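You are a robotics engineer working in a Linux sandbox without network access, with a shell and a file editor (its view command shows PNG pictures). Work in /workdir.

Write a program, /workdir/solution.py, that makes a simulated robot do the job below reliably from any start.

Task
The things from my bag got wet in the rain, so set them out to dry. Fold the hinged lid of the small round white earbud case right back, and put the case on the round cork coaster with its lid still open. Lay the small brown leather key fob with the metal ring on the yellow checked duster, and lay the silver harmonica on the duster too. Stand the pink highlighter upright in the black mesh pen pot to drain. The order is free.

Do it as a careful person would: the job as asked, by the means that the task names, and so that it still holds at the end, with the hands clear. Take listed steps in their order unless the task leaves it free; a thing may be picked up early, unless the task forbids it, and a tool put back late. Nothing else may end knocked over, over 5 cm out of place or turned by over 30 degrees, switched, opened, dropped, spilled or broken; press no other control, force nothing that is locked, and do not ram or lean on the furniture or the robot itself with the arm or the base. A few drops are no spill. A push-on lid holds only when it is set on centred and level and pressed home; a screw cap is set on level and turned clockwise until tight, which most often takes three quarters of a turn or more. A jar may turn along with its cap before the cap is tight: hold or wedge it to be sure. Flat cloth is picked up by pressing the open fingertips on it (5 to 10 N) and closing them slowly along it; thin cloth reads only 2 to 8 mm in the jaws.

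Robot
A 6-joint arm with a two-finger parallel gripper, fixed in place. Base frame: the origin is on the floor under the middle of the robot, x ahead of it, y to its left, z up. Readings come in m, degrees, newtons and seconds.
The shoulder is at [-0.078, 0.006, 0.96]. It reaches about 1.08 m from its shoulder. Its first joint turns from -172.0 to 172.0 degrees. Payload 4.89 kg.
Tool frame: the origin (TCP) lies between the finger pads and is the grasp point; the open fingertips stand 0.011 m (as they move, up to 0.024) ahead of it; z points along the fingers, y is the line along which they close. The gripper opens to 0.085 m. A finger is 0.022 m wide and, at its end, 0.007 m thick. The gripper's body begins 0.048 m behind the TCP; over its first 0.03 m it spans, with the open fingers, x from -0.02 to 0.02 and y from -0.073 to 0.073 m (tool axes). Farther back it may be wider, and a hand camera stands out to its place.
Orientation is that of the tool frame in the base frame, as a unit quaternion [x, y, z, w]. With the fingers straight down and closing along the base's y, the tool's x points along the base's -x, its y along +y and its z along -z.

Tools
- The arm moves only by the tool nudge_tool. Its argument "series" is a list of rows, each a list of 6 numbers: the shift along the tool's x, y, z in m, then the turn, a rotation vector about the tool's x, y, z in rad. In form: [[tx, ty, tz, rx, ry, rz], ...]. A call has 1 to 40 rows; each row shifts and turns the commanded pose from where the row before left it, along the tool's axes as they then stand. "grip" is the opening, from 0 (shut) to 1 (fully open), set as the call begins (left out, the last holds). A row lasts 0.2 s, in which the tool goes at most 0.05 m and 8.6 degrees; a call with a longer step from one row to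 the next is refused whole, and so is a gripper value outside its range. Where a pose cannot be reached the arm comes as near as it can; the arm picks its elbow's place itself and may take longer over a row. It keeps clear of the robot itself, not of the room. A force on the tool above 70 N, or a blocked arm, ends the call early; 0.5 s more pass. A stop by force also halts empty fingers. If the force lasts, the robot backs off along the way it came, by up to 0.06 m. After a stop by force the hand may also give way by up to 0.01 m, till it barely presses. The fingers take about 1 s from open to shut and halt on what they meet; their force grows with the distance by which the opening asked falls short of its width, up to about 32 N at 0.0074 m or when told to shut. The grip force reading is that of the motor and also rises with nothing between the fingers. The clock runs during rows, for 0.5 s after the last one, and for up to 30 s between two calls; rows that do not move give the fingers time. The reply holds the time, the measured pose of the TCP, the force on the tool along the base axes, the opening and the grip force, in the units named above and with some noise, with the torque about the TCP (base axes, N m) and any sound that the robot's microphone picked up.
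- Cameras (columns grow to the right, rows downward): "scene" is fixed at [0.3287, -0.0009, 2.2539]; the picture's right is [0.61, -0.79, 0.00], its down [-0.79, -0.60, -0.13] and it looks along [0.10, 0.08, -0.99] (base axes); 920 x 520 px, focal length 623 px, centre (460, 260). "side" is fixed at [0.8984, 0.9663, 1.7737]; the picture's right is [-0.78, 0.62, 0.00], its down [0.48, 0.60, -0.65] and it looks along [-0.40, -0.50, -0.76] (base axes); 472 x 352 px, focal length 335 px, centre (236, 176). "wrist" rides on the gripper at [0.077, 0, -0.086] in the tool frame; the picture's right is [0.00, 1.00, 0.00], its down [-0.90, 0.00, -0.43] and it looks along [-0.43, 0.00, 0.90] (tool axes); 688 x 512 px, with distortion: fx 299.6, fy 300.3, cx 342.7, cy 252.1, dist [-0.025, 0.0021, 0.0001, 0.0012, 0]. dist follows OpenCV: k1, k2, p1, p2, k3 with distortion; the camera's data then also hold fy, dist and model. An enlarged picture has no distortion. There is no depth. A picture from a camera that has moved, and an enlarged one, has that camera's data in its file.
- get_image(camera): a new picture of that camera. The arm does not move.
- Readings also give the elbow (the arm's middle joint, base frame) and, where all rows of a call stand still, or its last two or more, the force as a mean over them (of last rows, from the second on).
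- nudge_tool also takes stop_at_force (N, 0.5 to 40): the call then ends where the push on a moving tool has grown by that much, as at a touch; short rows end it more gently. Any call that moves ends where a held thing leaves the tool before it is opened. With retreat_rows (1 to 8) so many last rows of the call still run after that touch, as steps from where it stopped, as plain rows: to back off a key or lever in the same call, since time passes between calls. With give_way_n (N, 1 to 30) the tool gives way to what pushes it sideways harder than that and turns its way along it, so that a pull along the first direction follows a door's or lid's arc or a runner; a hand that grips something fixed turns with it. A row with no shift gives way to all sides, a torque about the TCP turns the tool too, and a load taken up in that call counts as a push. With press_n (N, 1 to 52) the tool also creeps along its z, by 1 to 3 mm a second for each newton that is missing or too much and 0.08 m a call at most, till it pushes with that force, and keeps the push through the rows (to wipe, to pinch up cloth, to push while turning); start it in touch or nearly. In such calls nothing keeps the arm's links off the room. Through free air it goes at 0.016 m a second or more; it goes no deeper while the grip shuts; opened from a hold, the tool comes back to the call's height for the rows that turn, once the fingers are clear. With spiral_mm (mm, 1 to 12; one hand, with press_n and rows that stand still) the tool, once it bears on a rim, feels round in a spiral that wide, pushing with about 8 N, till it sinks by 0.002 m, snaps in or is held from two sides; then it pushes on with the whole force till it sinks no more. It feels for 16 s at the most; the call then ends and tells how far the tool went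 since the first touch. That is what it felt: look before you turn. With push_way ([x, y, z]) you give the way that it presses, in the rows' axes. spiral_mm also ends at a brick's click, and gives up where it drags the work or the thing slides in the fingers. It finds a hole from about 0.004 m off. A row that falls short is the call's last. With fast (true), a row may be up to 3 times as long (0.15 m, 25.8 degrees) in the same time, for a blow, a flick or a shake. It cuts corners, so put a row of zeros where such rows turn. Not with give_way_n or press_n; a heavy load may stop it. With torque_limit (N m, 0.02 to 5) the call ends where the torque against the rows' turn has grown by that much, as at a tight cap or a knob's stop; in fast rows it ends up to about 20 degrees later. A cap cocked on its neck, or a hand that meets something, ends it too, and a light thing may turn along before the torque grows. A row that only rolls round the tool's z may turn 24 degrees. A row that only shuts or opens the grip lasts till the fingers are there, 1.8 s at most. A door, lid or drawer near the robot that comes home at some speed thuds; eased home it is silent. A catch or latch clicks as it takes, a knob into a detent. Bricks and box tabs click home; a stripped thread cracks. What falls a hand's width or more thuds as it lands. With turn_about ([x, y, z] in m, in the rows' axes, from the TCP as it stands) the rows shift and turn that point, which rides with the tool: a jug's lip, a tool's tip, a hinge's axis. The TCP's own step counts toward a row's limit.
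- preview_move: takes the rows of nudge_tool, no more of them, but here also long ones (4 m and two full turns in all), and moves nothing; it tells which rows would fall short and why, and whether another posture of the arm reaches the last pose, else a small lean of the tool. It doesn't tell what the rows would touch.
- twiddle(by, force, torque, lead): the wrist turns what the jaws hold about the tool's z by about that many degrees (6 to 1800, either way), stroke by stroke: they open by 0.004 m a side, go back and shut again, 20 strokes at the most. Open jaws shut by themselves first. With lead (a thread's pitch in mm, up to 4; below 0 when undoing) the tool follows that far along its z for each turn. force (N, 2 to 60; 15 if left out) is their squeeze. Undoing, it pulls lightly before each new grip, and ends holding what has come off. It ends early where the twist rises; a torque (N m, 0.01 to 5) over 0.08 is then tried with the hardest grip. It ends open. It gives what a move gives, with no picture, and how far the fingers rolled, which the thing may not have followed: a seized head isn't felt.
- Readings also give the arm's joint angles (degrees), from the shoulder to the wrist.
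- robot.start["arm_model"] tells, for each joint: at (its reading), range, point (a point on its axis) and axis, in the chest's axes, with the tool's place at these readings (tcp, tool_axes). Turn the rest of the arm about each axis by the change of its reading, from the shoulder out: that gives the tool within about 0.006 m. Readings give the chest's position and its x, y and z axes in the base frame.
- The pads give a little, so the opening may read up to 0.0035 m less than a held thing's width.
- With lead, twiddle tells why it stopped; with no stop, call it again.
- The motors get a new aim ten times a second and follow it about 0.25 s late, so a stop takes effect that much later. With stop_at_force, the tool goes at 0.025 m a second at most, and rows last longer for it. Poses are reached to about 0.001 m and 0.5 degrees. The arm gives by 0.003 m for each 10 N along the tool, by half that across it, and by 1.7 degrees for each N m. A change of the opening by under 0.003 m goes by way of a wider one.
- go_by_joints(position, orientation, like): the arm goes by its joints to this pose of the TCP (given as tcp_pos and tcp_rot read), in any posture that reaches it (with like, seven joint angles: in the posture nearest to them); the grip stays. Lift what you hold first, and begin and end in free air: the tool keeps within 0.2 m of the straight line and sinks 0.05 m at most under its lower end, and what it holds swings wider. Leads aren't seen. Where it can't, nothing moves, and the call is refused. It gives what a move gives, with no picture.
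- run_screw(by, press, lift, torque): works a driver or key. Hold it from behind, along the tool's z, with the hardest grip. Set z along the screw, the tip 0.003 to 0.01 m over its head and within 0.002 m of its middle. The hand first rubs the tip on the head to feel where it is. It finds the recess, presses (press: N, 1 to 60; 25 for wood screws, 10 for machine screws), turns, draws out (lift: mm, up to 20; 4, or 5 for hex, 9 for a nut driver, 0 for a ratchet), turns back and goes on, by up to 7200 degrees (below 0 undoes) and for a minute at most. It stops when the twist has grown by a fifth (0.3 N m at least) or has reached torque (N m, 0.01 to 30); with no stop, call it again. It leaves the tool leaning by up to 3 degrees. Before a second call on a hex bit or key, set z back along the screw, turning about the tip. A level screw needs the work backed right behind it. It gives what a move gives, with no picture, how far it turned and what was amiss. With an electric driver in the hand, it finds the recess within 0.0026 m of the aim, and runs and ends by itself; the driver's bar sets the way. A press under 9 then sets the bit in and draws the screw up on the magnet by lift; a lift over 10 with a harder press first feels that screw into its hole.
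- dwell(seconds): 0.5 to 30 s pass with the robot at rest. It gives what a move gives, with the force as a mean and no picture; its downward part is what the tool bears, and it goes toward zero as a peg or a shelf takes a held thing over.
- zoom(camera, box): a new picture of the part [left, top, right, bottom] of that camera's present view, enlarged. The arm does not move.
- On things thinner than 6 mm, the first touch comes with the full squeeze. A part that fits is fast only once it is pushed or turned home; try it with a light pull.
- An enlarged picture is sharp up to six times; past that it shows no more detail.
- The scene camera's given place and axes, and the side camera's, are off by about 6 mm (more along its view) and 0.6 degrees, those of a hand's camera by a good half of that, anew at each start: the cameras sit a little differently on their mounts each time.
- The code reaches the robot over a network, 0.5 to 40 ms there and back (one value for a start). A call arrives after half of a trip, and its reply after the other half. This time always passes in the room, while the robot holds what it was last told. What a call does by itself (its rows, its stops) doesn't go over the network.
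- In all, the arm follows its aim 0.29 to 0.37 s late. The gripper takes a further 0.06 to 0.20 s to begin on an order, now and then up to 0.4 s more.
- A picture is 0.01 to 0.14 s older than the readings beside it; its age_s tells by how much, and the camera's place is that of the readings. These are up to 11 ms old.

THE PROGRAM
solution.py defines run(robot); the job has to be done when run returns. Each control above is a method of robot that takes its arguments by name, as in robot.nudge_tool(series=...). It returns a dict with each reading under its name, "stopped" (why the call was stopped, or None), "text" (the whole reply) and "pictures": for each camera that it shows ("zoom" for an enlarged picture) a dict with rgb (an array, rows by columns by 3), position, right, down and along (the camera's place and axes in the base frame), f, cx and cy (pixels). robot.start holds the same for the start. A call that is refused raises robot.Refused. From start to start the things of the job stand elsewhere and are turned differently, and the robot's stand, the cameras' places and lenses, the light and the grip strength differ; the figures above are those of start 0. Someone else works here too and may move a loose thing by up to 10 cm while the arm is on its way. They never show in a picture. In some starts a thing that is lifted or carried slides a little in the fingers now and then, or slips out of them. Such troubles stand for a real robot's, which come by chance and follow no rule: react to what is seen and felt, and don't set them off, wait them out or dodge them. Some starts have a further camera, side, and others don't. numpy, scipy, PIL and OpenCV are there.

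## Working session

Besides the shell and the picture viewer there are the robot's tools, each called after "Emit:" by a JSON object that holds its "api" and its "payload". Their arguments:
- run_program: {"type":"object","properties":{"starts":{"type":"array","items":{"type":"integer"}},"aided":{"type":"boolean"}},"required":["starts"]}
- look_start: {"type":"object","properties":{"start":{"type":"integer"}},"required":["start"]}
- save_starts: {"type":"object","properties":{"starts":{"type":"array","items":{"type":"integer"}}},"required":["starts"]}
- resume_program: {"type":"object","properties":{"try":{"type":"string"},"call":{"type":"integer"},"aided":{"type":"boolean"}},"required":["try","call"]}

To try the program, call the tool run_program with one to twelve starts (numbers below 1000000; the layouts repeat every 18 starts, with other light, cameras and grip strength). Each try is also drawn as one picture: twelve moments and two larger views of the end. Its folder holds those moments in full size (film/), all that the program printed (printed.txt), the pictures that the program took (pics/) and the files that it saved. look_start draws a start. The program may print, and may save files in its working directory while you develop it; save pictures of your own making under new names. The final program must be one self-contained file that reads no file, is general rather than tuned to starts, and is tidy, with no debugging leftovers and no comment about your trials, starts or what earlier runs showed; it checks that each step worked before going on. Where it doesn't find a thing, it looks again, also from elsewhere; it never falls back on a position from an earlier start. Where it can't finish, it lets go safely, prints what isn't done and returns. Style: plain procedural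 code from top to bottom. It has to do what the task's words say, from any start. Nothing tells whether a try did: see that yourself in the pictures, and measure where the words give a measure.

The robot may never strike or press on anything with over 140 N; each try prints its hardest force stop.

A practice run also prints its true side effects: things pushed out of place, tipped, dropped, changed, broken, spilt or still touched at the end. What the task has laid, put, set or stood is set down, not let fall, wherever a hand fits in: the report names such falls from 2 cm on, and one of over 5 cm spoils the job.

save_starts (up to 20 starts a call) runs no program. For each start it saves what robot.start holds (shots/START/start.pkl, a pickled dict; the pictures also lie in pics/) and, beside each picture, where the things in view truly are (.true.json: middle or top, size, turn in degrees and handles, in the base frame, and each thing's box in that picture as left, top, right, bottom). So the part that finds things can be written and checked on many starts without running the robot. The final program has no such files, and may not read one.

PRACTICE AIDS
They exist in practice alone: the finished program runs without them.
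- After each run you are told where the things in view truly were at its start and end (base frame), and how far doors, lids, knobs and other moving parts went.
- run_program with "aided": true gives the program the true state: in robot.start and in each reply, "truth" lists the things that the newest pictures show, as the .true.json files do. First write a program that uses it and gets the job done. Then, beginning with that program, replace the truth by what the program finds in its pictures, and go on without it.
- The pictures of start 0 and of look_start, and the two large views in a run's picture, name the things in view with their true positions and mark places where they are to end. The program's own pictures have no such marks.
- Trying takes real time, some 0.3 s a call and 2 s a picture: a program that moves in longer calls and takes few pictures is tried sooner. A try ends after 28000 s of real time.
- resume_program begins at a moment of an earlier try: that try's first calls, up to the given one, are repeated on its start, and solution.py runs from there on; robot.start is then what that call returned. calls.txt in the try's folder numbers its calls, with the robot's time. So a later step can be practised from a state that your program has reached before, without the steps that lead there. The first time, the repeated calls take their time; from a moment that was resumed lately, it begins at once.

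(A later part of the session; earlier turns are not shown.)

```bash
cd /workdir/dev && cat p3_fit.py p4_map.py
```

```text
# ---------------------------------------------------------------- measuring a thing

ON_DESK = (1, 1, 0, 0, 0, 1, 1)


@functools.cache
def resting_poses(name):
    """The ways in which a thing may rest on the level z = 0: (pose, lid's angle, doubt)."""
    rolls = {FOB: (0, 180), HARMONICA: (0, 90)}.get(name, (0,))
    lids = (0, 30, 55, 80, LID_OPEN) if name == CASE else (0,)
    yaws = {CASE: range(0, 360, 15), FOB: range(0, 360, 6), HARMONICA: range(0, 180, 3),
            PEN: range(0, 360, 3)}.get(name, (0,))
    ways = []
    for roll, lid in itertools.product(rolls, lids):
        rest = shift(-Z * moved(turn(X, roll), body_points(name, lid))[:, 2].min() * (name != POT)) @ turn(X, roll)
        ways += [(turn(Z, yaw) @ rest, lid, 0.06 * (roll > 0)) for yaw in yaws]
    return ways


def rarity(ways):
    """Weights for edges, by their flat directions, such that short ends count as much as long sides."""
    doubled = (unit(ways) @ (1, 1j)) ** 2
    weights = 1 / (1.1 + (doubled * np.conj(doubled.mean())).real)
    return weights / weights.sum()


def edge_stencil(name, pose, lid, eye, centre, count, step):
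    """The spectrum of a thing's edges as an eye sees them on a level grid round `centre`."""
    points, ways, _ = visible_edges(name, pose, lid, eye)
    both = np.stack([points, points + ways * 1e-4]) - eye
    flat = (eye + both * (centre[2] - eye[2]) / both[..., 2:] - centre)[..., :2] / step
    way = unit(flat[1] - flat[0])
    cell = np.round(flat[0]).astype(int) % count
    stencil = np.zeros((count, count), np.complex64)
    np.add.at(stencil, (cell[:, 1], cell[:, 0]), -(way @ (1, 1j)) ** 2 * rarity(way))
    return np.conj(fft.fft2(stencil))


def rough_fits(name, views, spot, ways, reach):
    """The best few of the resting poses, each moved to where it matches within `reach` of a spot."""
    count, step = (160, 0.001) if name in (CASE, FOB) else (192, 0.0013)
    centre = spot + Z * LOOKS[name].level
    fine = level_grid(centre - (X + Y) * step / 4, 2 * count, step / 2)
    spectra = []
    for view in views:
        rgb, shown = sample(view, fine)
        field = edge_field(rgb, 1, 0.03) * ndimage.binary_erosion(shown, iterations=3)
        spectra.append(fft.fft2(blurred(field, 2).reshape(count, 2, count, 2).mean((1, 3))))
    offsets = level_grid(np.zeros(3), count, step)
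    within = np.linalg.norm(offsets, axis=2) <= reach
    fits = []
    for rest, lid, doubt in ways:
        pose = shift(spot) @ rest
        match = fft.ifft2(sum(spectrum * edge_stencil(name, pose, lid, view.eye, centre, count, step)
                              for view, spectrum in zip(views, spectra))).real[within]
        fits.append((match.max(), shift(offsets[within][match.argmax()]) @ pose, lid, doubt))
    best = []
    for _, pose, lid, doubt in sorted(fits, key=lambda fit: -fit[0]):
        if len(best) < 6 and all(gap(pose, other)[1] > 20 or lid != its_lid for other, its_lid, _ in best):
            best.append((pose, lid, doubt))
    return best


def edge_profiles(view, points, ways, offsets):
    """How strongly a picture shows each edge at offsets across it, and the way across."""
    if not hasattr(view, "edges"):
        field = edge_field(view.rgb, 1, 0.025)
        view.edges = np.dstack([field.real, field.imag])
    across = unit(np.cross(ways, points - view.eye))
    way = unit(pixels(view, points + ways * 1e-3) - pixels(view, points))
    wanted = -(way[:, 0] + 1j * way[:, 1]) ** 2
    spots = pixels(view, points[:, None] + across[:, None] * offsets[:, None])
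    field = cv2.remap(view.edges, spots, None, cv2.INTER_LINEAR)
    field = field[..., 0] + 1j * field[..., 1]
    agreement = np.maximum((field * np.conj(wanted)[:, None]).real, 0) / (np.abs(field) + 1e-6)
    shown = cv2.remap(view.clear, spots, None, cv2.INTER_NEAREST).all(1)
    return np.abs(field) * agreement ** 3, across, shown


def refined(name, views, pose, lid, free, widths=(2, 1.5, 1, 0.7, 0.5, 0.4, 0.4)):
    """Pull a thing's edge model on to the pictures' edges, ever more narrowly (widths in mm).

    `free` marks what may change: x, y, z, the turns about them, and the lid.
    """
    arm = 0.03
    for width in np.array(widths) / 1000:
        offsets = np.linspace(-3, 3, 31) * width
        profiles, levers = [], []
        for view in views:
            points, ways, on_lid = visible_edges(name, pose, lid, view.eye)
            profile, across, shown = edge_profiles(view, points, ways, offsets)
            swing = np.cross(points - moved(pose, HINGE), across) @ -pose[:3, 1] * on_lid
            profiles.append(profile[shown])
            levers.append(np.c_[across, np.cross(points - pose[:3, 3], across) / arm, swing / arm][shown])
        profiles, levers = np.vstack(profiles), np.vstack(levers) * free
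        if len(levers) < 25:
            return SimpleNamespace(pose=pose, lid=lid, score=0.0)
        change = np.zeros(7)
        for _ in range(8):
            pull = profiles ** 3 * np.exp(-0.5 * ((offsets - (levers @ change)[:, None]) / width) ** 2)
            weight = pull.max(1) / (pull.max(1) + 0.03)
            aim = pull @ offsets / (pull.sum(1) + 1e-9)
            change = np.linalg.solve(levers.T * weight @ levers + 0.05 * np.eye(7), levers.T @ (weight * aim))
        pose = shift(change[:3]) @ turn(change[3:6] / arm, np.degrees(1), pose[:3, 3]) @ pose
        lid = np.clip(lid + np.degrees(change[6] / arm), 0, LID_OPEN + 3)
    score = (profiles * (np.abs(offsets - (levers @ change)[:, None]) < 0.0006)).max(1) @ rarity(levers[:, :2])
    return SimpleNamespace(pose=pose, lid=lid, score=float(score))


# ---------------------------------------------------------------- spotting a thing

def likely_spots(name, views):
    """The places at which the views show a thing's colour and outline, the likeliest first."""
    count, step = 800, 0.0016
    wood = wood_shade(views) if views[0].fixed else world.wood
    middle = np.mean([view.eye + view.axes[:, 2] * 0.2 for view in views], 0)
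    foot = np.r_[middle[:2], world.desk + 0.002]
    centre = foot + Z * LOOKS[name].level
    grid = level_grid(centre, count, step)
    edges, colour, seen = 0, 0, 0.3
    for view in views:
        rgb, shown = sample(view, grid)
        edges = edges + edge_field(rgb, 0.6, 0.04) * shown
        colour = colour + likeness(name, rgb, wood) * shown
        seen = seen + shown
    radius = {DUSTER: 0.05, COASTER: 0.02, POT: 0.02}.get(name, 0.006)
    score = cv2.GaussianBlur(colour / seen, (0, 0), radius / step)
    if name != DUSTER:
        spectrum = fft.fft2(blurred(np.complex64(edges / seen), 0.7))
        ways = [(rest, lid) for rest, lid, _ in resting_poses(name)[::2]]
        match = 0
        for rest, lid in ways:
            stencil = edge_stencil(name, shift(foot) @ rest, lid, centre + Z, centre, count, step)
            match = np.maximum(match, fft.ifft2(spectrum * stencil).real)
        score *= match
    standing = ndimage.median_filter(world.heights, 5)[cells(grid)]
    score *= (standing < LOOKS[name].top + 0.02) | (name in (COASTER, DUSTER, POT))
    score *= np.linalg.norm((grid - world.base)[..., :2], axis=2) < FARTHEST
    spots = []
    while len(spots) < 3 and score.max() > (0.3 if name == DUSTER else 0.04):
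        spot = grid[np.unravel_index(score.argmax(), score.shape)]
        log("spot", name, spot, score.max())  #DEV
        spots.append(np.r_[spot[:2], foot[2]])
        score[np.linalg.norm(grid - spot, axis=2) < 0.04 + 2 * radius] = 0
    return spots


# ---------------------------------------------------------------- calibration and the height map

CELL, CELLS, MAP_CORNER = 0.004, 650, -1.3


def camera_mount(views):
    """The hand camera's offset and turn on its mount: those that make matched features' rays meet."""
    sift = cv2.SIFT_create(1200, contrastThreshold=0.02, enable_precise_upscale=True)
    features = []
    for view in views:
        grey = cv2.cvtColor(view.rgb, cv2.COLOR_RGB2GRAY)
        keys, codes = sift.detectAndCompute(grey, cv2.erode(view.clear, np.ones((25, 25))))
        features.append((rays(view, [key.pt for key in keys]), codes))
    pairs, sights = [], []
    for i, j in itertools.combinations(range(len(views)), 2):
        if np.linalg.norm(views[i].eye - views[j].eye) < 0.45:
            for best, second in cv2.BFMatcher().knnMatch(features[i][1], features[j][1], k=2):
                if best.distance < 0.7 * second.distance:
                    pairs.append((i, j))
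                    sights.append((features[i][0][best.queryIdx], features[j][0][best.trainIdx]))
    pairs, sights = np.array(pairs), np.array(sights)
    axes, eyes = np.array([view.axes for view in views]), np.array([view.eye for view in views])
    usual = np.repeat([0.004, 0.006], 3)

    def misses(mount):
        between = np.diff((eyes + axes @ mount[:3])[pairs], axis=1)
        ways = np.einsum("nkij,nkj->nki", (axes @ cv2.Rodrigues(mount[3:])[0])[pairs], sights)
        skew = (between[:, 0] * np.cross(ways[:, 0], ways[:, 1])).sum(1)
        return np.r_[300 * skew / np.linalg.norm(np.cross(between, ways), axis=(1, 2)), mount / usual / 4]

    mount = np.zeros(6)
    for scale in (2, 0.25):
        mount = least_squares(misses, mount, loss="cauchy", f_scale=scale, x_scale=usual).x
    log("mount", mount * 1000, len(pairs), np.median(abs(misses(mount))))  #DEV
    return mount


def stereo_pair(a, b):
    """What two views from the same height both show: its points, and their heights as the first sees them."""
    base = np.linalg.norm((b.eye - a.eye)[:2])
    along = (b.eye - a.eye) * (1, 1, 0) / base
    height = a.eye[2] - world.desk
    step, span, half = height / 245, 128, 240
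    middle = (a.eye + b.eye) / 2 + (a.axes[:, 2] - 0.3 * a.axes[:, 1]) * height
    grid = (np.r_[middle[:2], world.desk] + np.arange(-half - span, half)[None, :, None] * step * along
            + np.arange(-half, half)[:, None, None] * step * np.cross(Z, along))
    (left, in_left), (right, in_right) = sample(a, grid), sample(b, grid)
    in_left, in_right = [ndimage.binary_erosion(shown, iterations=5) for shown in (in_left, in_right)]
    left, right = np.log(np.float32(left) + 25), np.log(np.float32(right) + 25)
    right += np.median((left - right)[in_left & in_right], 0)
    left, right = [np.uint8(np.clip((picture - 3.2) * 100, 0, 255)) for picture in (left, right)]
    matcher = cv2.StereoSGBM_create(-12, span, 5, P1=400, P2=2400, disp12MaxDiff=1, preFilterCap=31,
                                    uniquenessRatio=12, speckleWindowSize=50, speckleRange=1,
                                    mode=cv2.STEREO_SGBM_MODE_HH)
    parallax = matcher.compute(left, right) / 16
    row, column = np.nonzero((parallax > -11) & in_left)
    parallax = parallax[row, column]
    twin = np.clip(np.round(column - parallax).astype(int), 0, grid.shape[1] - 1)
    alike = in_right[row, twin] & (np.abs(np.int16(left[row, column]) - right[row, twin]).max(1) < 25)
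    row, column, apart = row[alike], column[alike], parallax[alike, None] * step
    points = grid[row, column] + (a.eye - grid[row, column]) * apart / (base + apart)
    levels = np.full(left.shape[:2], np.nan, np.float32)
    levels[row, column] = points[:, 2]
    return SimpleNamespace(points=points[(row + column) % 2 == 0], levels=levels, eye=a.eye,
                           corner=grid[0, 0].copy(), axes=np.c_[np.cross(Z, along), along] / step)


def stereo_pairs(views):
    return [stereo_pair(a, b) for a, b in zip(views, views[1:])]


def surface_points(pairs):
    """The points that several stereo pairs agree on, and that few others look right through."""
    points = np.vstack([pair.points for pair in pairs])
    agree, deny = 0, 0
    for pair in pairs:
        sight = points - pair.eye
        on_desk = pair.eye - pair.corner + sight * ((pair.corner - pair.eye)[2] / sight[:, 2:])
        cell = np.clip(np.round(on_desk @ pair.axes).astype(int), 0, np.array(pair.levels.shape) - 1)
        above = points[:, 2] - pair.levels[cell[:, 0], cell[:, 1]]
        agree, deny = agree + (np.abs(above) < 0.004), deny + (above > 0.02)
    return points[(agree >= 2) & (deny < agree - 1)]


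def cells(points):
    index = np.clip(np.round((points[..., :2] - MAP_CORNER) / CELL).astype(int), 0, CELLS - 1)
    return index[..., 1], index[..., 0]


def add_to_map(points):
    np.maximum.at(world.heights, cells(points), points[:, 2] - world.desk)
    world.solid[cells(points[points[:, 2] > world.desk - 0.004])] = True


def footprint(points, margin):
    """The cells under a convex body and within a margin of it."""
    covered = np.zeros((CELLS, CELLS), np.uint8)
    cv2.fillConvexPoly(covered, cv2.convexHull(np.int32(np.c_[cells(points)[::-1]])), 1)
    return widened(covered, margin) > 0


def widened(heights, margin):
    size = 2 * round(margin / CELL) + 1
    return cv2.dilate(heights, cv2.getStructuringElement(cv2.MORPH_ELLIPSE, (size, size)))


def thing_points(name):
    thing = world.things[name]
    return thing.outline if name == DUSTER else moved(thing.pose, body_points(name, thing.lid))


def clear_known_things():
    """Take the things of the job out of the height map: their models stand for them."""
    for name in world.things.keys() - {DUSTER}:
        under = footprint(thing_points(name), 0.012) & (world.heights < LOOKS[name].top + 0.016)
        world.heights[under | footprint(thing_points(name), 0.02 if name == POT else 0.004)] = 0


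def obstacles(*ignored):
    """The heights above the desk of all that stands on it, but for the named things."""
    heights = np.where(world.heights > 0.011, world.heights, 0)
    # What is taller than a mug may go on, and spread out, above what the camera saw of it.
    tall = cv2.blur(np.float32(heights > 0.125), (5, 5)) > 0.2
    heights = np.maximum(heights, widened(np.float32(tall), 0.028) * 0.24)
    for name in world.things.keys() - {DUSTER, *ignored}:
        points = thing_points(name)
        heights = np.maximum(heights, footprint(points, 0) * (points[:, 2].max() - world.desk))
    return np.float32(heights)


def surroundings(*ignored):
    """The obstacles, made ready for asking how far something stays from them."""
    heights = obstacles(*ignored)
    lowest = cv2.erode(heights, np.ones((3, 3)))
    points = [np.zeros((1, 3))]
    for depth in np.arange(0, heights.max(), CELL):
        row, column = np.nonzero((heights > 0) & (heights - depth >= lowest))
        points.append(np.c_[column * CELL + MAP_CORNER, row * CELL + MAP_CORNER,
                            world.desk + heights[row, column] - depth])
    return SimpleNamespace(tops=world.desk + heights, tree=cKDTree(np.vstack(points)),
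                           near=world.desk + widened(heights, 0.016),
                           far=world.desk + widened(heights, ARM_RADIUS))


def clearance(room, points):
    """The least distance of points from the obstacles, up to 0.03; negative inside one."""
    tops = room.tops[cells(points)]
    depth = np.where(tops > world.desk + 0.001, tops - points[:, 2], -1).max()
    return -depth if depth > 0 else min(0.03, room.tree.query(points, distance_upper_bound=0.03)[0].min())
```

```bash
cd /workdir/dev && cat p5_move.py p6_look.py
```

```text
# ---------------------------------------------------------------- the arm

ARM_RADIUS = 0.06
FARTHEST = 1.12


def arm_pose(joints):
    """The tool's pose at these joint angles, and each joint's axis and place."""
    model, pose = world.arm, shift(world.chest)
    axes, places = [], []
    for axis, point, angle in zip(model["axis"], np.array(model["point"]), joints - model["at"]):
        axes.append(pose[:3, :3] @ axis)
        places.append(moved(pose, point))
        pose = pose @ turn(axis, angle, point)
    tool = shift(model["tcp"])
    tool[:3, :3] = np.transpose(model["tool_axes"])
    return pose @ tool, np.array(axes), np.array(places)


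def joints_for(pose, spare=1.0, seed=None):
    """The joint angles, elbow up, for a pose; None if they are not `spare` within their limits."""
    bearing = heading(pose[:3, 3] - world.base) - 8
    joints = np.array([bearing, 30, 0, 85, 115, 90, wrapped(bearing + 180 - heading(pose[:3, 0]))]
                      if seed is None else seed, float)
    for _ in range(30):
        reached, axes, places = arm_pose(joints)
        error = np.r_[(pose - reached)[:3, 3], 0.3 * reached[:3, :3] @ twist(reached, pose)]
        if np.linalg.norm(error) < 5e-4:
            joints[6] = wrapped(joints[6]) if seed is None else joints[6]
            room = np.minimum(joints - (-160, -13, -9, 7, -30, 12, -173),
                              (160, 105, 9, 145, 240, 168, 173) - joints)
            return joints if (room > spare * np.array([5, 4, 0, 12, 5, 8, 6])).all() else None
        slopes = np.c_[np.cross(axes, reached[:3, 3] - places), 0.3 * axes].T
        change = np.degrees(slopes.T @ np.linalg.solve(slopes @ slopes.T + 1e-4 * np.eye(6), error))
        joints += change * min(1, 20 / np.abs(change).max())
    return None


def arm_clearance(room, joints):
    """How far the forearm and the wrist stay above what is under them."""
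    pose, _, places = arm_pose(joints)
    chain = np.vstack([places[3:6], moved(pose, -0.242 * Z)])
    points = np.vstack([np.linspace(a, b, 5) for a, b in zip(chain, chain[1:])])
    return (points[:, 2] - room.far[cells(points)]).min() - ARM_RADIUS


def take_readings(reply):
    world.tcp = shift(reply["tcp_pos"])
    world.tcp[:3, :3] = Rotation.from_quat(reply["tcp_rot"]).as_matrix()
    world.joints = np.array(reply["joint angles"])
    world.width = reply["width"]


def between(a, b, share, turn_share=None):
    rotation = turn(twist(a, b), np.degrees(share if turn_share is None else turn_share))
    return shift((b - a)[:3, 3] * share) @ a @ rotation


def rows_through(poses):
    return [np.r_[a[:3, :3].T @ (b - a)[:3, 3], twist(a, b)].tolist() for a, b in zip(poses, poses[1:])]


def follow(robot, path, step=0.04, pause=0, **options):
    """Move the tool through the poses of a path; tell whether it got to the end."""
    poses = [world.aim]
    for goal in path:
        start = poses[-1]
        distance, angle = gap(start, goal)
        count = int(max(distance / step, angle / 8)) + 1
        poses += [between(start, goal, (k + 1) / count) for k in range(count)]
    poses += poses[-1:] * pause
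    for first in range(1, len(poses), 40):
        leg = [world.aim] + poses[first:first + 40]
        reply = robot.nudge_tool(series=rows_through(leg), **options)
        take_readings(reply)
        distance, angle = gap(leg[-1], world.tcp)
        if reply["stopped"] or distance > 0.008 or angle > 3 or "out of reach" in reply["text"]:
            # Rows are relative to the commanded pose, so find out where that was left.
            passed = [between(a, b, share) for a, b in zip(leg, leg[1:]) for share in np.linspace(0, 1, 21)]
            nearest = min(passed, key=lambda pose: np.dot(gap(pose, world.tcp), (1000, 1)))
            on_path = np.dot(gap(nearest, world.tcp), (1000, 1)) < 4
            log("short", reply["stopped"], on_path, distance, angle, reply["wrist_force"], [l for l in reply["text"].split("\n") if "reach" in l or "sound" in l or "heard" in l])  #DEV
            world.aim, world.steady = (nearest, world.steady) if on_path else (world.tcp, 1)
            return False
        world.aim = leg[-1]
        if gap(leg[0], leg[-1])[0] > 0.02:
            world.steady += 1
            world.aim = between(world.aim, world.tcp, 0.3, 1 / world.steady)
    return True


def set_opening(robot, opening, pause=2):
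    take_readings(robot.nudge_tool(series=[[0.0] * 6] * pause, grip=float(min(1, opening / FULL_OPENING))))


def lower_to(robot, pose, force=4):
    """Feel the way to a pose; tell whether something was touched before it."""
    return not follow(robot, [pose], step=0.004, stop_at_force=force)


def routes(room, goal):
    """Paths to a pose that clear the obstacles, the best first.

    A load is taken round things rather than over them, and stays over the desk.
    """
    end = joints_for(goal, 0)
    if end is None:
        return []
    points = hand_points(round(world.width + 0.002, 2))
    load = np.zeros(3)
    if world.held:
        load = world.held.pose[:3, 3]
        points = np.vstack([points, moved(world.held.pose, load_points(world.held))])
    count = int(np.clip(max(gap(world.aim, goal)[0] / 0.02, np.abs(end - world.joints).max() / 7), 4, 36))
    shares = np.linspace(0, 1, count)
    plain = [arm_pose(world.joints + (end - world.joints) * share)[0] for share in shares]
    plain[0], plain[-1] = world.aim, goal
    aside = unit(np.cross(Z, (goal - world.aim)[:3, 3] + 1e-6 * X))
    bends = itertools.product(np.linspace(-0.16, 0.16, 9), np.linspace(-0.08, 0.08, 5)) if world.held else [(0, 0)]
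    desk = ndimage.binary_erosion(ndimage.binary_closing(world.solid, iterations=3), iterations=9)
    found = []
    for (bow, wave), inward in itertools.product(bends, (0, 0.05, -0.05, 0.12)):
        path = np.array(plain)
        path[:, :3, 3] += np.outer(bow * np.sin(np.pi * shares) + wave * np.sin(2 * np.pi * shares), aside)
        path[:, :3, 3] -= unit((path[:, :3, 3] - world.base) * (1, 1, 0)) * inward * np.sin(np.pi * shares)[:, None]
        swept = points @ path[:, :3, :3].transpose(0, 2, 1) + path[:, None, :3, 3]
        needed = path[:, 2, 3] + (room.near[cells(swept)] + 0.02 - swept[..., 2]).max(1)
        needed = ndimage.maximum_filter1d(needed, 3)
        if not world.held:
            needed = np.maximum(needed, path[:, 2, 3])
        path[:, 2, 3] = np.minimum(np.maximum.accumulate(needed), np.maximum.accumulate(needed[::-1])[::-1])
        track = path[:, :3, :3] @ load + path[:, :3, 3]
        risk = 1
        if world.held:
            risk = (1 + 25 * (track[:, 2] - world.desk) + 12 * ~desk[cells(track)]
                    + 6 * (room.near[cells(track)] > world.desk + 0.012))[1:]
        found.append(((np.linalg.norm(np.diff(track, axis=0), axis=1) * risk).sum(), list(path) + [goal]))
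    return [path for _, path in sorted(found, key=lambda route: route[0])]


def can_follow(room, path):
    joints = world.joints
    for pose in path:
        joints = joints_for(pose, 0, joints)
        if joints is None or arm_clearance(room, joints) < 0.004:
            return False
    return True


def travel(robot, goal, **options):
    """Bring the tool to a pose in free air."""
    room = surroundings()
    for path in itertools.islice((path for path in routes(room, goal) if can_follow(room, path)), 8):
        preview = robot.preview_move(series=rows_through([world.aim] + path))
        if "short by" not in preview["text"]:
            if not follow(robot, path, 0.03 if world.held else 0.045, pause=2, **options):
                raise RuntimeError("the arm was stopped on its way")
            return
        log("preview", preview["text"])  #DEV
    raise RuntimeError("there is no clear way for the arm")


# ---------------------------------------------------------------- looking

def hand_view(robot, points=None):
    """A picture of the hand camera; with points, an enlarged one of the part that shows them."""
    if points is None:
        view = as_view(robot.get_image(camera="wrist")["pictures"]["wrist"])
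    else:
        spots = pixels(world.camera, moved(world.camera_tcp @ np.linalg.inv(world.tcp), points))
        size = np.array(world.camera.clear.shape[::-1])
        half = size / 2 * np.clip((np.ptp(spots, axis=0) / size).max(), 1 / 6, 0.9)
        middle = np.clip((spots.min(0) + spots.max(0)) / 2, half, size - half)
        box = [int(edge) for edge in np.r_[middle - half, middle + half]]
        view = as_view(robot.zoom(camera="wrist", box=box)["pictures"]["zoom"])
    remount(view, world.mount)
    for piece in finger_blocks(world.width) + [corners(0.038, 0.04, 0.001) - 0.066 * Z]:
        blank_out(view, moved(world.tcp, piece))
    if world.held:
        blank_out(view, moved(world.tcp @ world.held.pose, load_points(world.held)))
    keep(view)  #DEV
    return view


def camera_at(eye, yaw, pitch=0, roll=0):
    """The tool pose that puts the hand camera at a point; `yaw` is the side on which it rides."""
    return shift(eye) @ turn(Z, yaw) @ POINTING_DOWN @ turn(X, roll) @ turn(Y, pitch) @ shift(-CAMERA)


def on_arc(bearing, radius, height):
    return np.r_[world.base[:2], world.desk + height] + turn(Z, bearing)[:3, 0] * radius


def sweep(robot, bearings, radius, height, outward):
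    """Pictures from an arc round the robot, with the picture's long side across the arc."""
    side = 1 if bearings[-1] > bearings[0] else -1
    views = []
    for bearing in bearings:
        eye = on_arc(bearing, radius, height)
        travel(robot, camera_at(eye, bearing + 90 * side, 10, -outward * side), grip=1)
        views.append(hand_view(robot))
    return views


def tilted_views(robot):
    """Pictures with the hand camera turned and tilted in all directions."""
    views = []
    for number, bearing in enumerate(np.linspace(70, 30, 9)):
        way = np.radians(100 * number)
        travel(robot, camera_at(on_arc(bearing, 0.58, 0.44), bearing + 90 + 22 * number,
                                12 + 26 * np.cos(way), 25 * np.sin(way)))
        views.append(hand_view(robot))
    return views


def survey(robot):
    """Look over the desk; calibrate the hand camera and measure the desk's height the first time."""
    rows = [sweep(robot, np.linspace(90, 10, 10), 0.62, 0.5, 20),
            sweep(robot, np.linspace(20, 90, 12), 0.76, 0.4, 0)]
    if not world.overview:
        world.wood = wood_shade(rows[0] + rows[1])
        world.mount = camera_mount(rows[0] + rows[1] + tilted_views(robot))
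        for view in rows[0] + rows[1]:
            remount(view, world.mount)
    points = surface_points(stereo_pairs(rows[0]) + stereo_pairs(rows[1]))
    if not world.overview:
        levels = []
        for view in rows[1]:
            some = points[None, ::len(points) // 30000 + 1]
            rgb, shown = sample(view, some)
            levels.append(some[shown & (np.abs(shades(rgb) - world.wood) < (0.04, 0.05, 0.3)).all(2), 2])
        world.desk = np.median(np.concatenate(levels))
        log("desk", world.desk, world.wood)  #DEV
    add_to_map(points)
    clear_known_things()
    world.overview = rows[0] + rows[1]
    return world.overview


def viewpoints(spot, slant):
    """Three reachable poses from which the hand camera looks down on a spot."""
    bearing = heading(spot - world.base)
    for extra, side in itertools.product((0, 5, -5, 10, -10, 15, -15, 20, -20, 25, 30), (180, 100, 260)):
        frame = shift(spot) @ turn(Z, bearing + side)
        back = 0.39 * np.tan(np.radians(9 + slant + extra))
        poses = [camera_at(moved(frame, np.array([back + x, y, 0.39])), bearing + side, -slant - extra)
                 for x, y in ((-0.025, -0.05), (0.05, 0), (-0.025, 0.05))]
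        if all(joints_for(pose) is not None for pose in poses):
            return poses
    raise RuntimeError("the hand camera cannot be brought over the place")


def scan(robot, name, spot, slant=0):
    """Look at a spot from three sides: whole pictures, enlarged ones and the surface points."""
    half = 0.055 if name in (CASE, FOB) else 0.085
    frame = shift(spot + Z * LOOKS[name].top / 2) @ turn(Z, heading(spot - world.base))
    seen = SimpleNamespace(wide=[], close=[])
    for pose in viewpoints(spot, slant):
        travel(robot, pose)
        if world.width < FULL_OPENING - 0.005 and not world.held:
            set_opening(robot, FULL_OPENING, 1)
        seen.wide.append(hand_view(robot))
        if name != DUSTER:
            seen.close.append(hand_view(robot, moved(frame, corners(half, half, 0))))
    seen.points = surface_points(stereo_pairs(seen.wide + seen.wide[:1]))
    return seen


def ground_level(points, body):
    """The height of what a body stands on, from the low surface points round it."""
    around = footprint(body, 0.024) & ~footprint(body, 0.008)
    levels = points[around[cells(points)] & (np.abs(points[:, 2] - world.desk - 0.003) < 0.008), 2]
    return np.median(levels) if len(levels) > 30 else world.desk


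def colour_shares(name, views, fit):
    """How well the views have a thing's colour within its outline, and just outside it."""
    body = {FOB: leather() / 1000, POT: ring(0.0385, 0.004)}.get(name, body_points(name, fit.lid))
    within, around = [np.zeros(1)], [np.zeros(1)]
    for view in views:
        zones = np.zeros_like(view.clear)
        for zone, margin in enumerate((0.016, 0.005, 0), 1):
            grown = np.vstack(moved(fit.pose, body) + ring(margin, 0, 8)[:, None])
            cv2.fillConvexPoly(zones, cv2.convexHull(np.int32(pixels(view, grown))), zone)
        within.append(likeness(name, view.rgb[zones * view.clear == 3], world.wood))
        around.append(likeness(name, view.rgb[zones * view.clear == 1], world.wood))
    return np.concatenate(within).mean(), np.concatenate(around).mean()


def believable(name, views, fit):
    within, around = colour_shares(name, views, fit)
    log("fit", name, fit.pose[:3, 3], heading(fit.pose[:3, 0]), "lean %.0f" % lean(fit.pose[:3, 2]), "lid", fit.lid, "around %.2f" % around, "score %.2f" % fit.score, "colour %.2f" % within, error(name, fit))  #DEV
    sketch(name, views, fit)  #DEV
    return fit.score + (within - around) / 4 > 0.6 and (within > 0.12 or fit.score > 0.7)


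def fit_duster(views, spot):
    """The duster's middle and outline, if the views show it whole near a spot."""
    step = 0.002
    grid = level_grid(spot, 280, step)
    yellow, seen = 0, 1e-3
    for view in views:
        rgb, shown = sample(view, grid)
        yellow, seen = yellow + likeness(DUSTER, rgb, world.wood) * shown, seen + shown
    patches, _ = ndimage.label(cv2.GaussianBlur(yellow / seen, (0, 0), 2) > 0.45)
    sizes = np.bincount(patches.ravel(), minlength=2)[1:]
    cloth = ndimage.binary_fill_holes(patches == sizes.argmax() + 1)
    log("duster", cloth.sum() * step ** 2, grid[cloth].mean(0))  #DEV
    if cloth.sum() * step ** 2 < 0.025 or np.linalg.norm(grid[cloth].mean(0) - spot) > 0.04:
        return None
    return SimpleNamespace(pose=shift(grid[cloth].mean(0)), lid=0,
                           outline=grid[cloth & ~ndimage.binary_erosion(cloth)])


def fit_thing(name, seen, spot):
    """A thing's pose in a scan of a spot, or None if it is not there."""
    if name == DUSTER:
        return fit_duster(seen.wide, spot)
    fits = []
    for pose, lid, doubt in rough_fits(name, seen.close, spot, resting_poses(name), 0.04):
        level = ground_level(seen.points, moved(pose, body_points(name, lid)))
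        sight = seen.close[1].eye - pose[:3, 3]
        fit = refined(name, seen.close, shift(sight * (level - spot[2]) / sight[2]) @ pose, lid, ON_DESK)
        fits.append((fit.score - doubt, fit))
    fit = max(fits, key=lambda entry: entry[0])[1]
    return fit if believable(name, seen.close, fit) else None


def further_views(robot, nearby):
    """Ever wider sets of pictures in which to search for a thing."""
    if nearby:
        yield nearby
    yield world.overview
    yield survey(robot)
    yield sweep(robot, np.linspace(20, -25, 6), 0.55, 0.55, 20)
    yield [as_view(robot.get_image(camera="scene")["pictures"]["scene"], fixed=True)]
    yield sweep(robot, np.linspace(80, 116, 5), 0.55, 0.55, 20)


def look_for(robot, name, spot):
    """Scan a spot for a thing and note it down if it is there."""
    seen = scan(robot, name, spot)
    seen.fit = fit_thing(name, seen, spot)
    if seen.fit:
        world.things[name] = seen.fit
        world.measured.add(name)
        world.last_place[name] = np.r_[seen.fit.pose[:2, 3], world.desk + 0.002]
    add_to_map(seen.points)
    clear_known_things()
    return seen


def locate(robot, name):
    """Find and measure a thing: where it was last, else near there, else anywhere."""
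    if name in world.measured:
        return
    tried, nearby = [], []
    if name in world.last_place:
        seen = look_for(robot, name, world.last_place[name])
        if seen.fit:
            return
        nearby = seen.wide
        world.things.pop(name, None)
    for views in further_views(robot, nearby):
        for spot in likely_spots(name, views):
            if sum(np.linalg.norm(spot - other) < 0.02 for other in tried) < 2:
                tried.append(spot)
                if look_for(robot, name, spot).fit:
                    return
    raise LookupError(f"the {name} was not found")


def still_there(robot, name):
    """Check from where the hand now is that a thing has not been moved, and correct its place."""
    thing = world.things[name]
    if name == DUSTER:
        rgb, shown = sample(hand_view(robot), level_grid(thing.pose[:3, 3], 35, 0.005))
        log("duster there", shown.mean(), (likeness(DUSTER, rgb[shown], world.wood) > 0.3).mean())  #DEV
        return shown.any() and (likeness(DUSTER, rgb[shown], world.wood) > 0.3).mean() > 0.7
    margin = corners(0.015, 0.015, 0)[:, None]
    views = [hand_view(robot, np.vstack(thing_points(name) + margin))]
    fit = refined(name, views, thing.pose, thing.lid, ON_DESK)
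    believable(name, views, fit)  #DEV
    if fit.score < 0.48 or gap(fit.pose, thing.pose)[0] > 0.006:
        return False
    world.things[name] = fit
    return True
```

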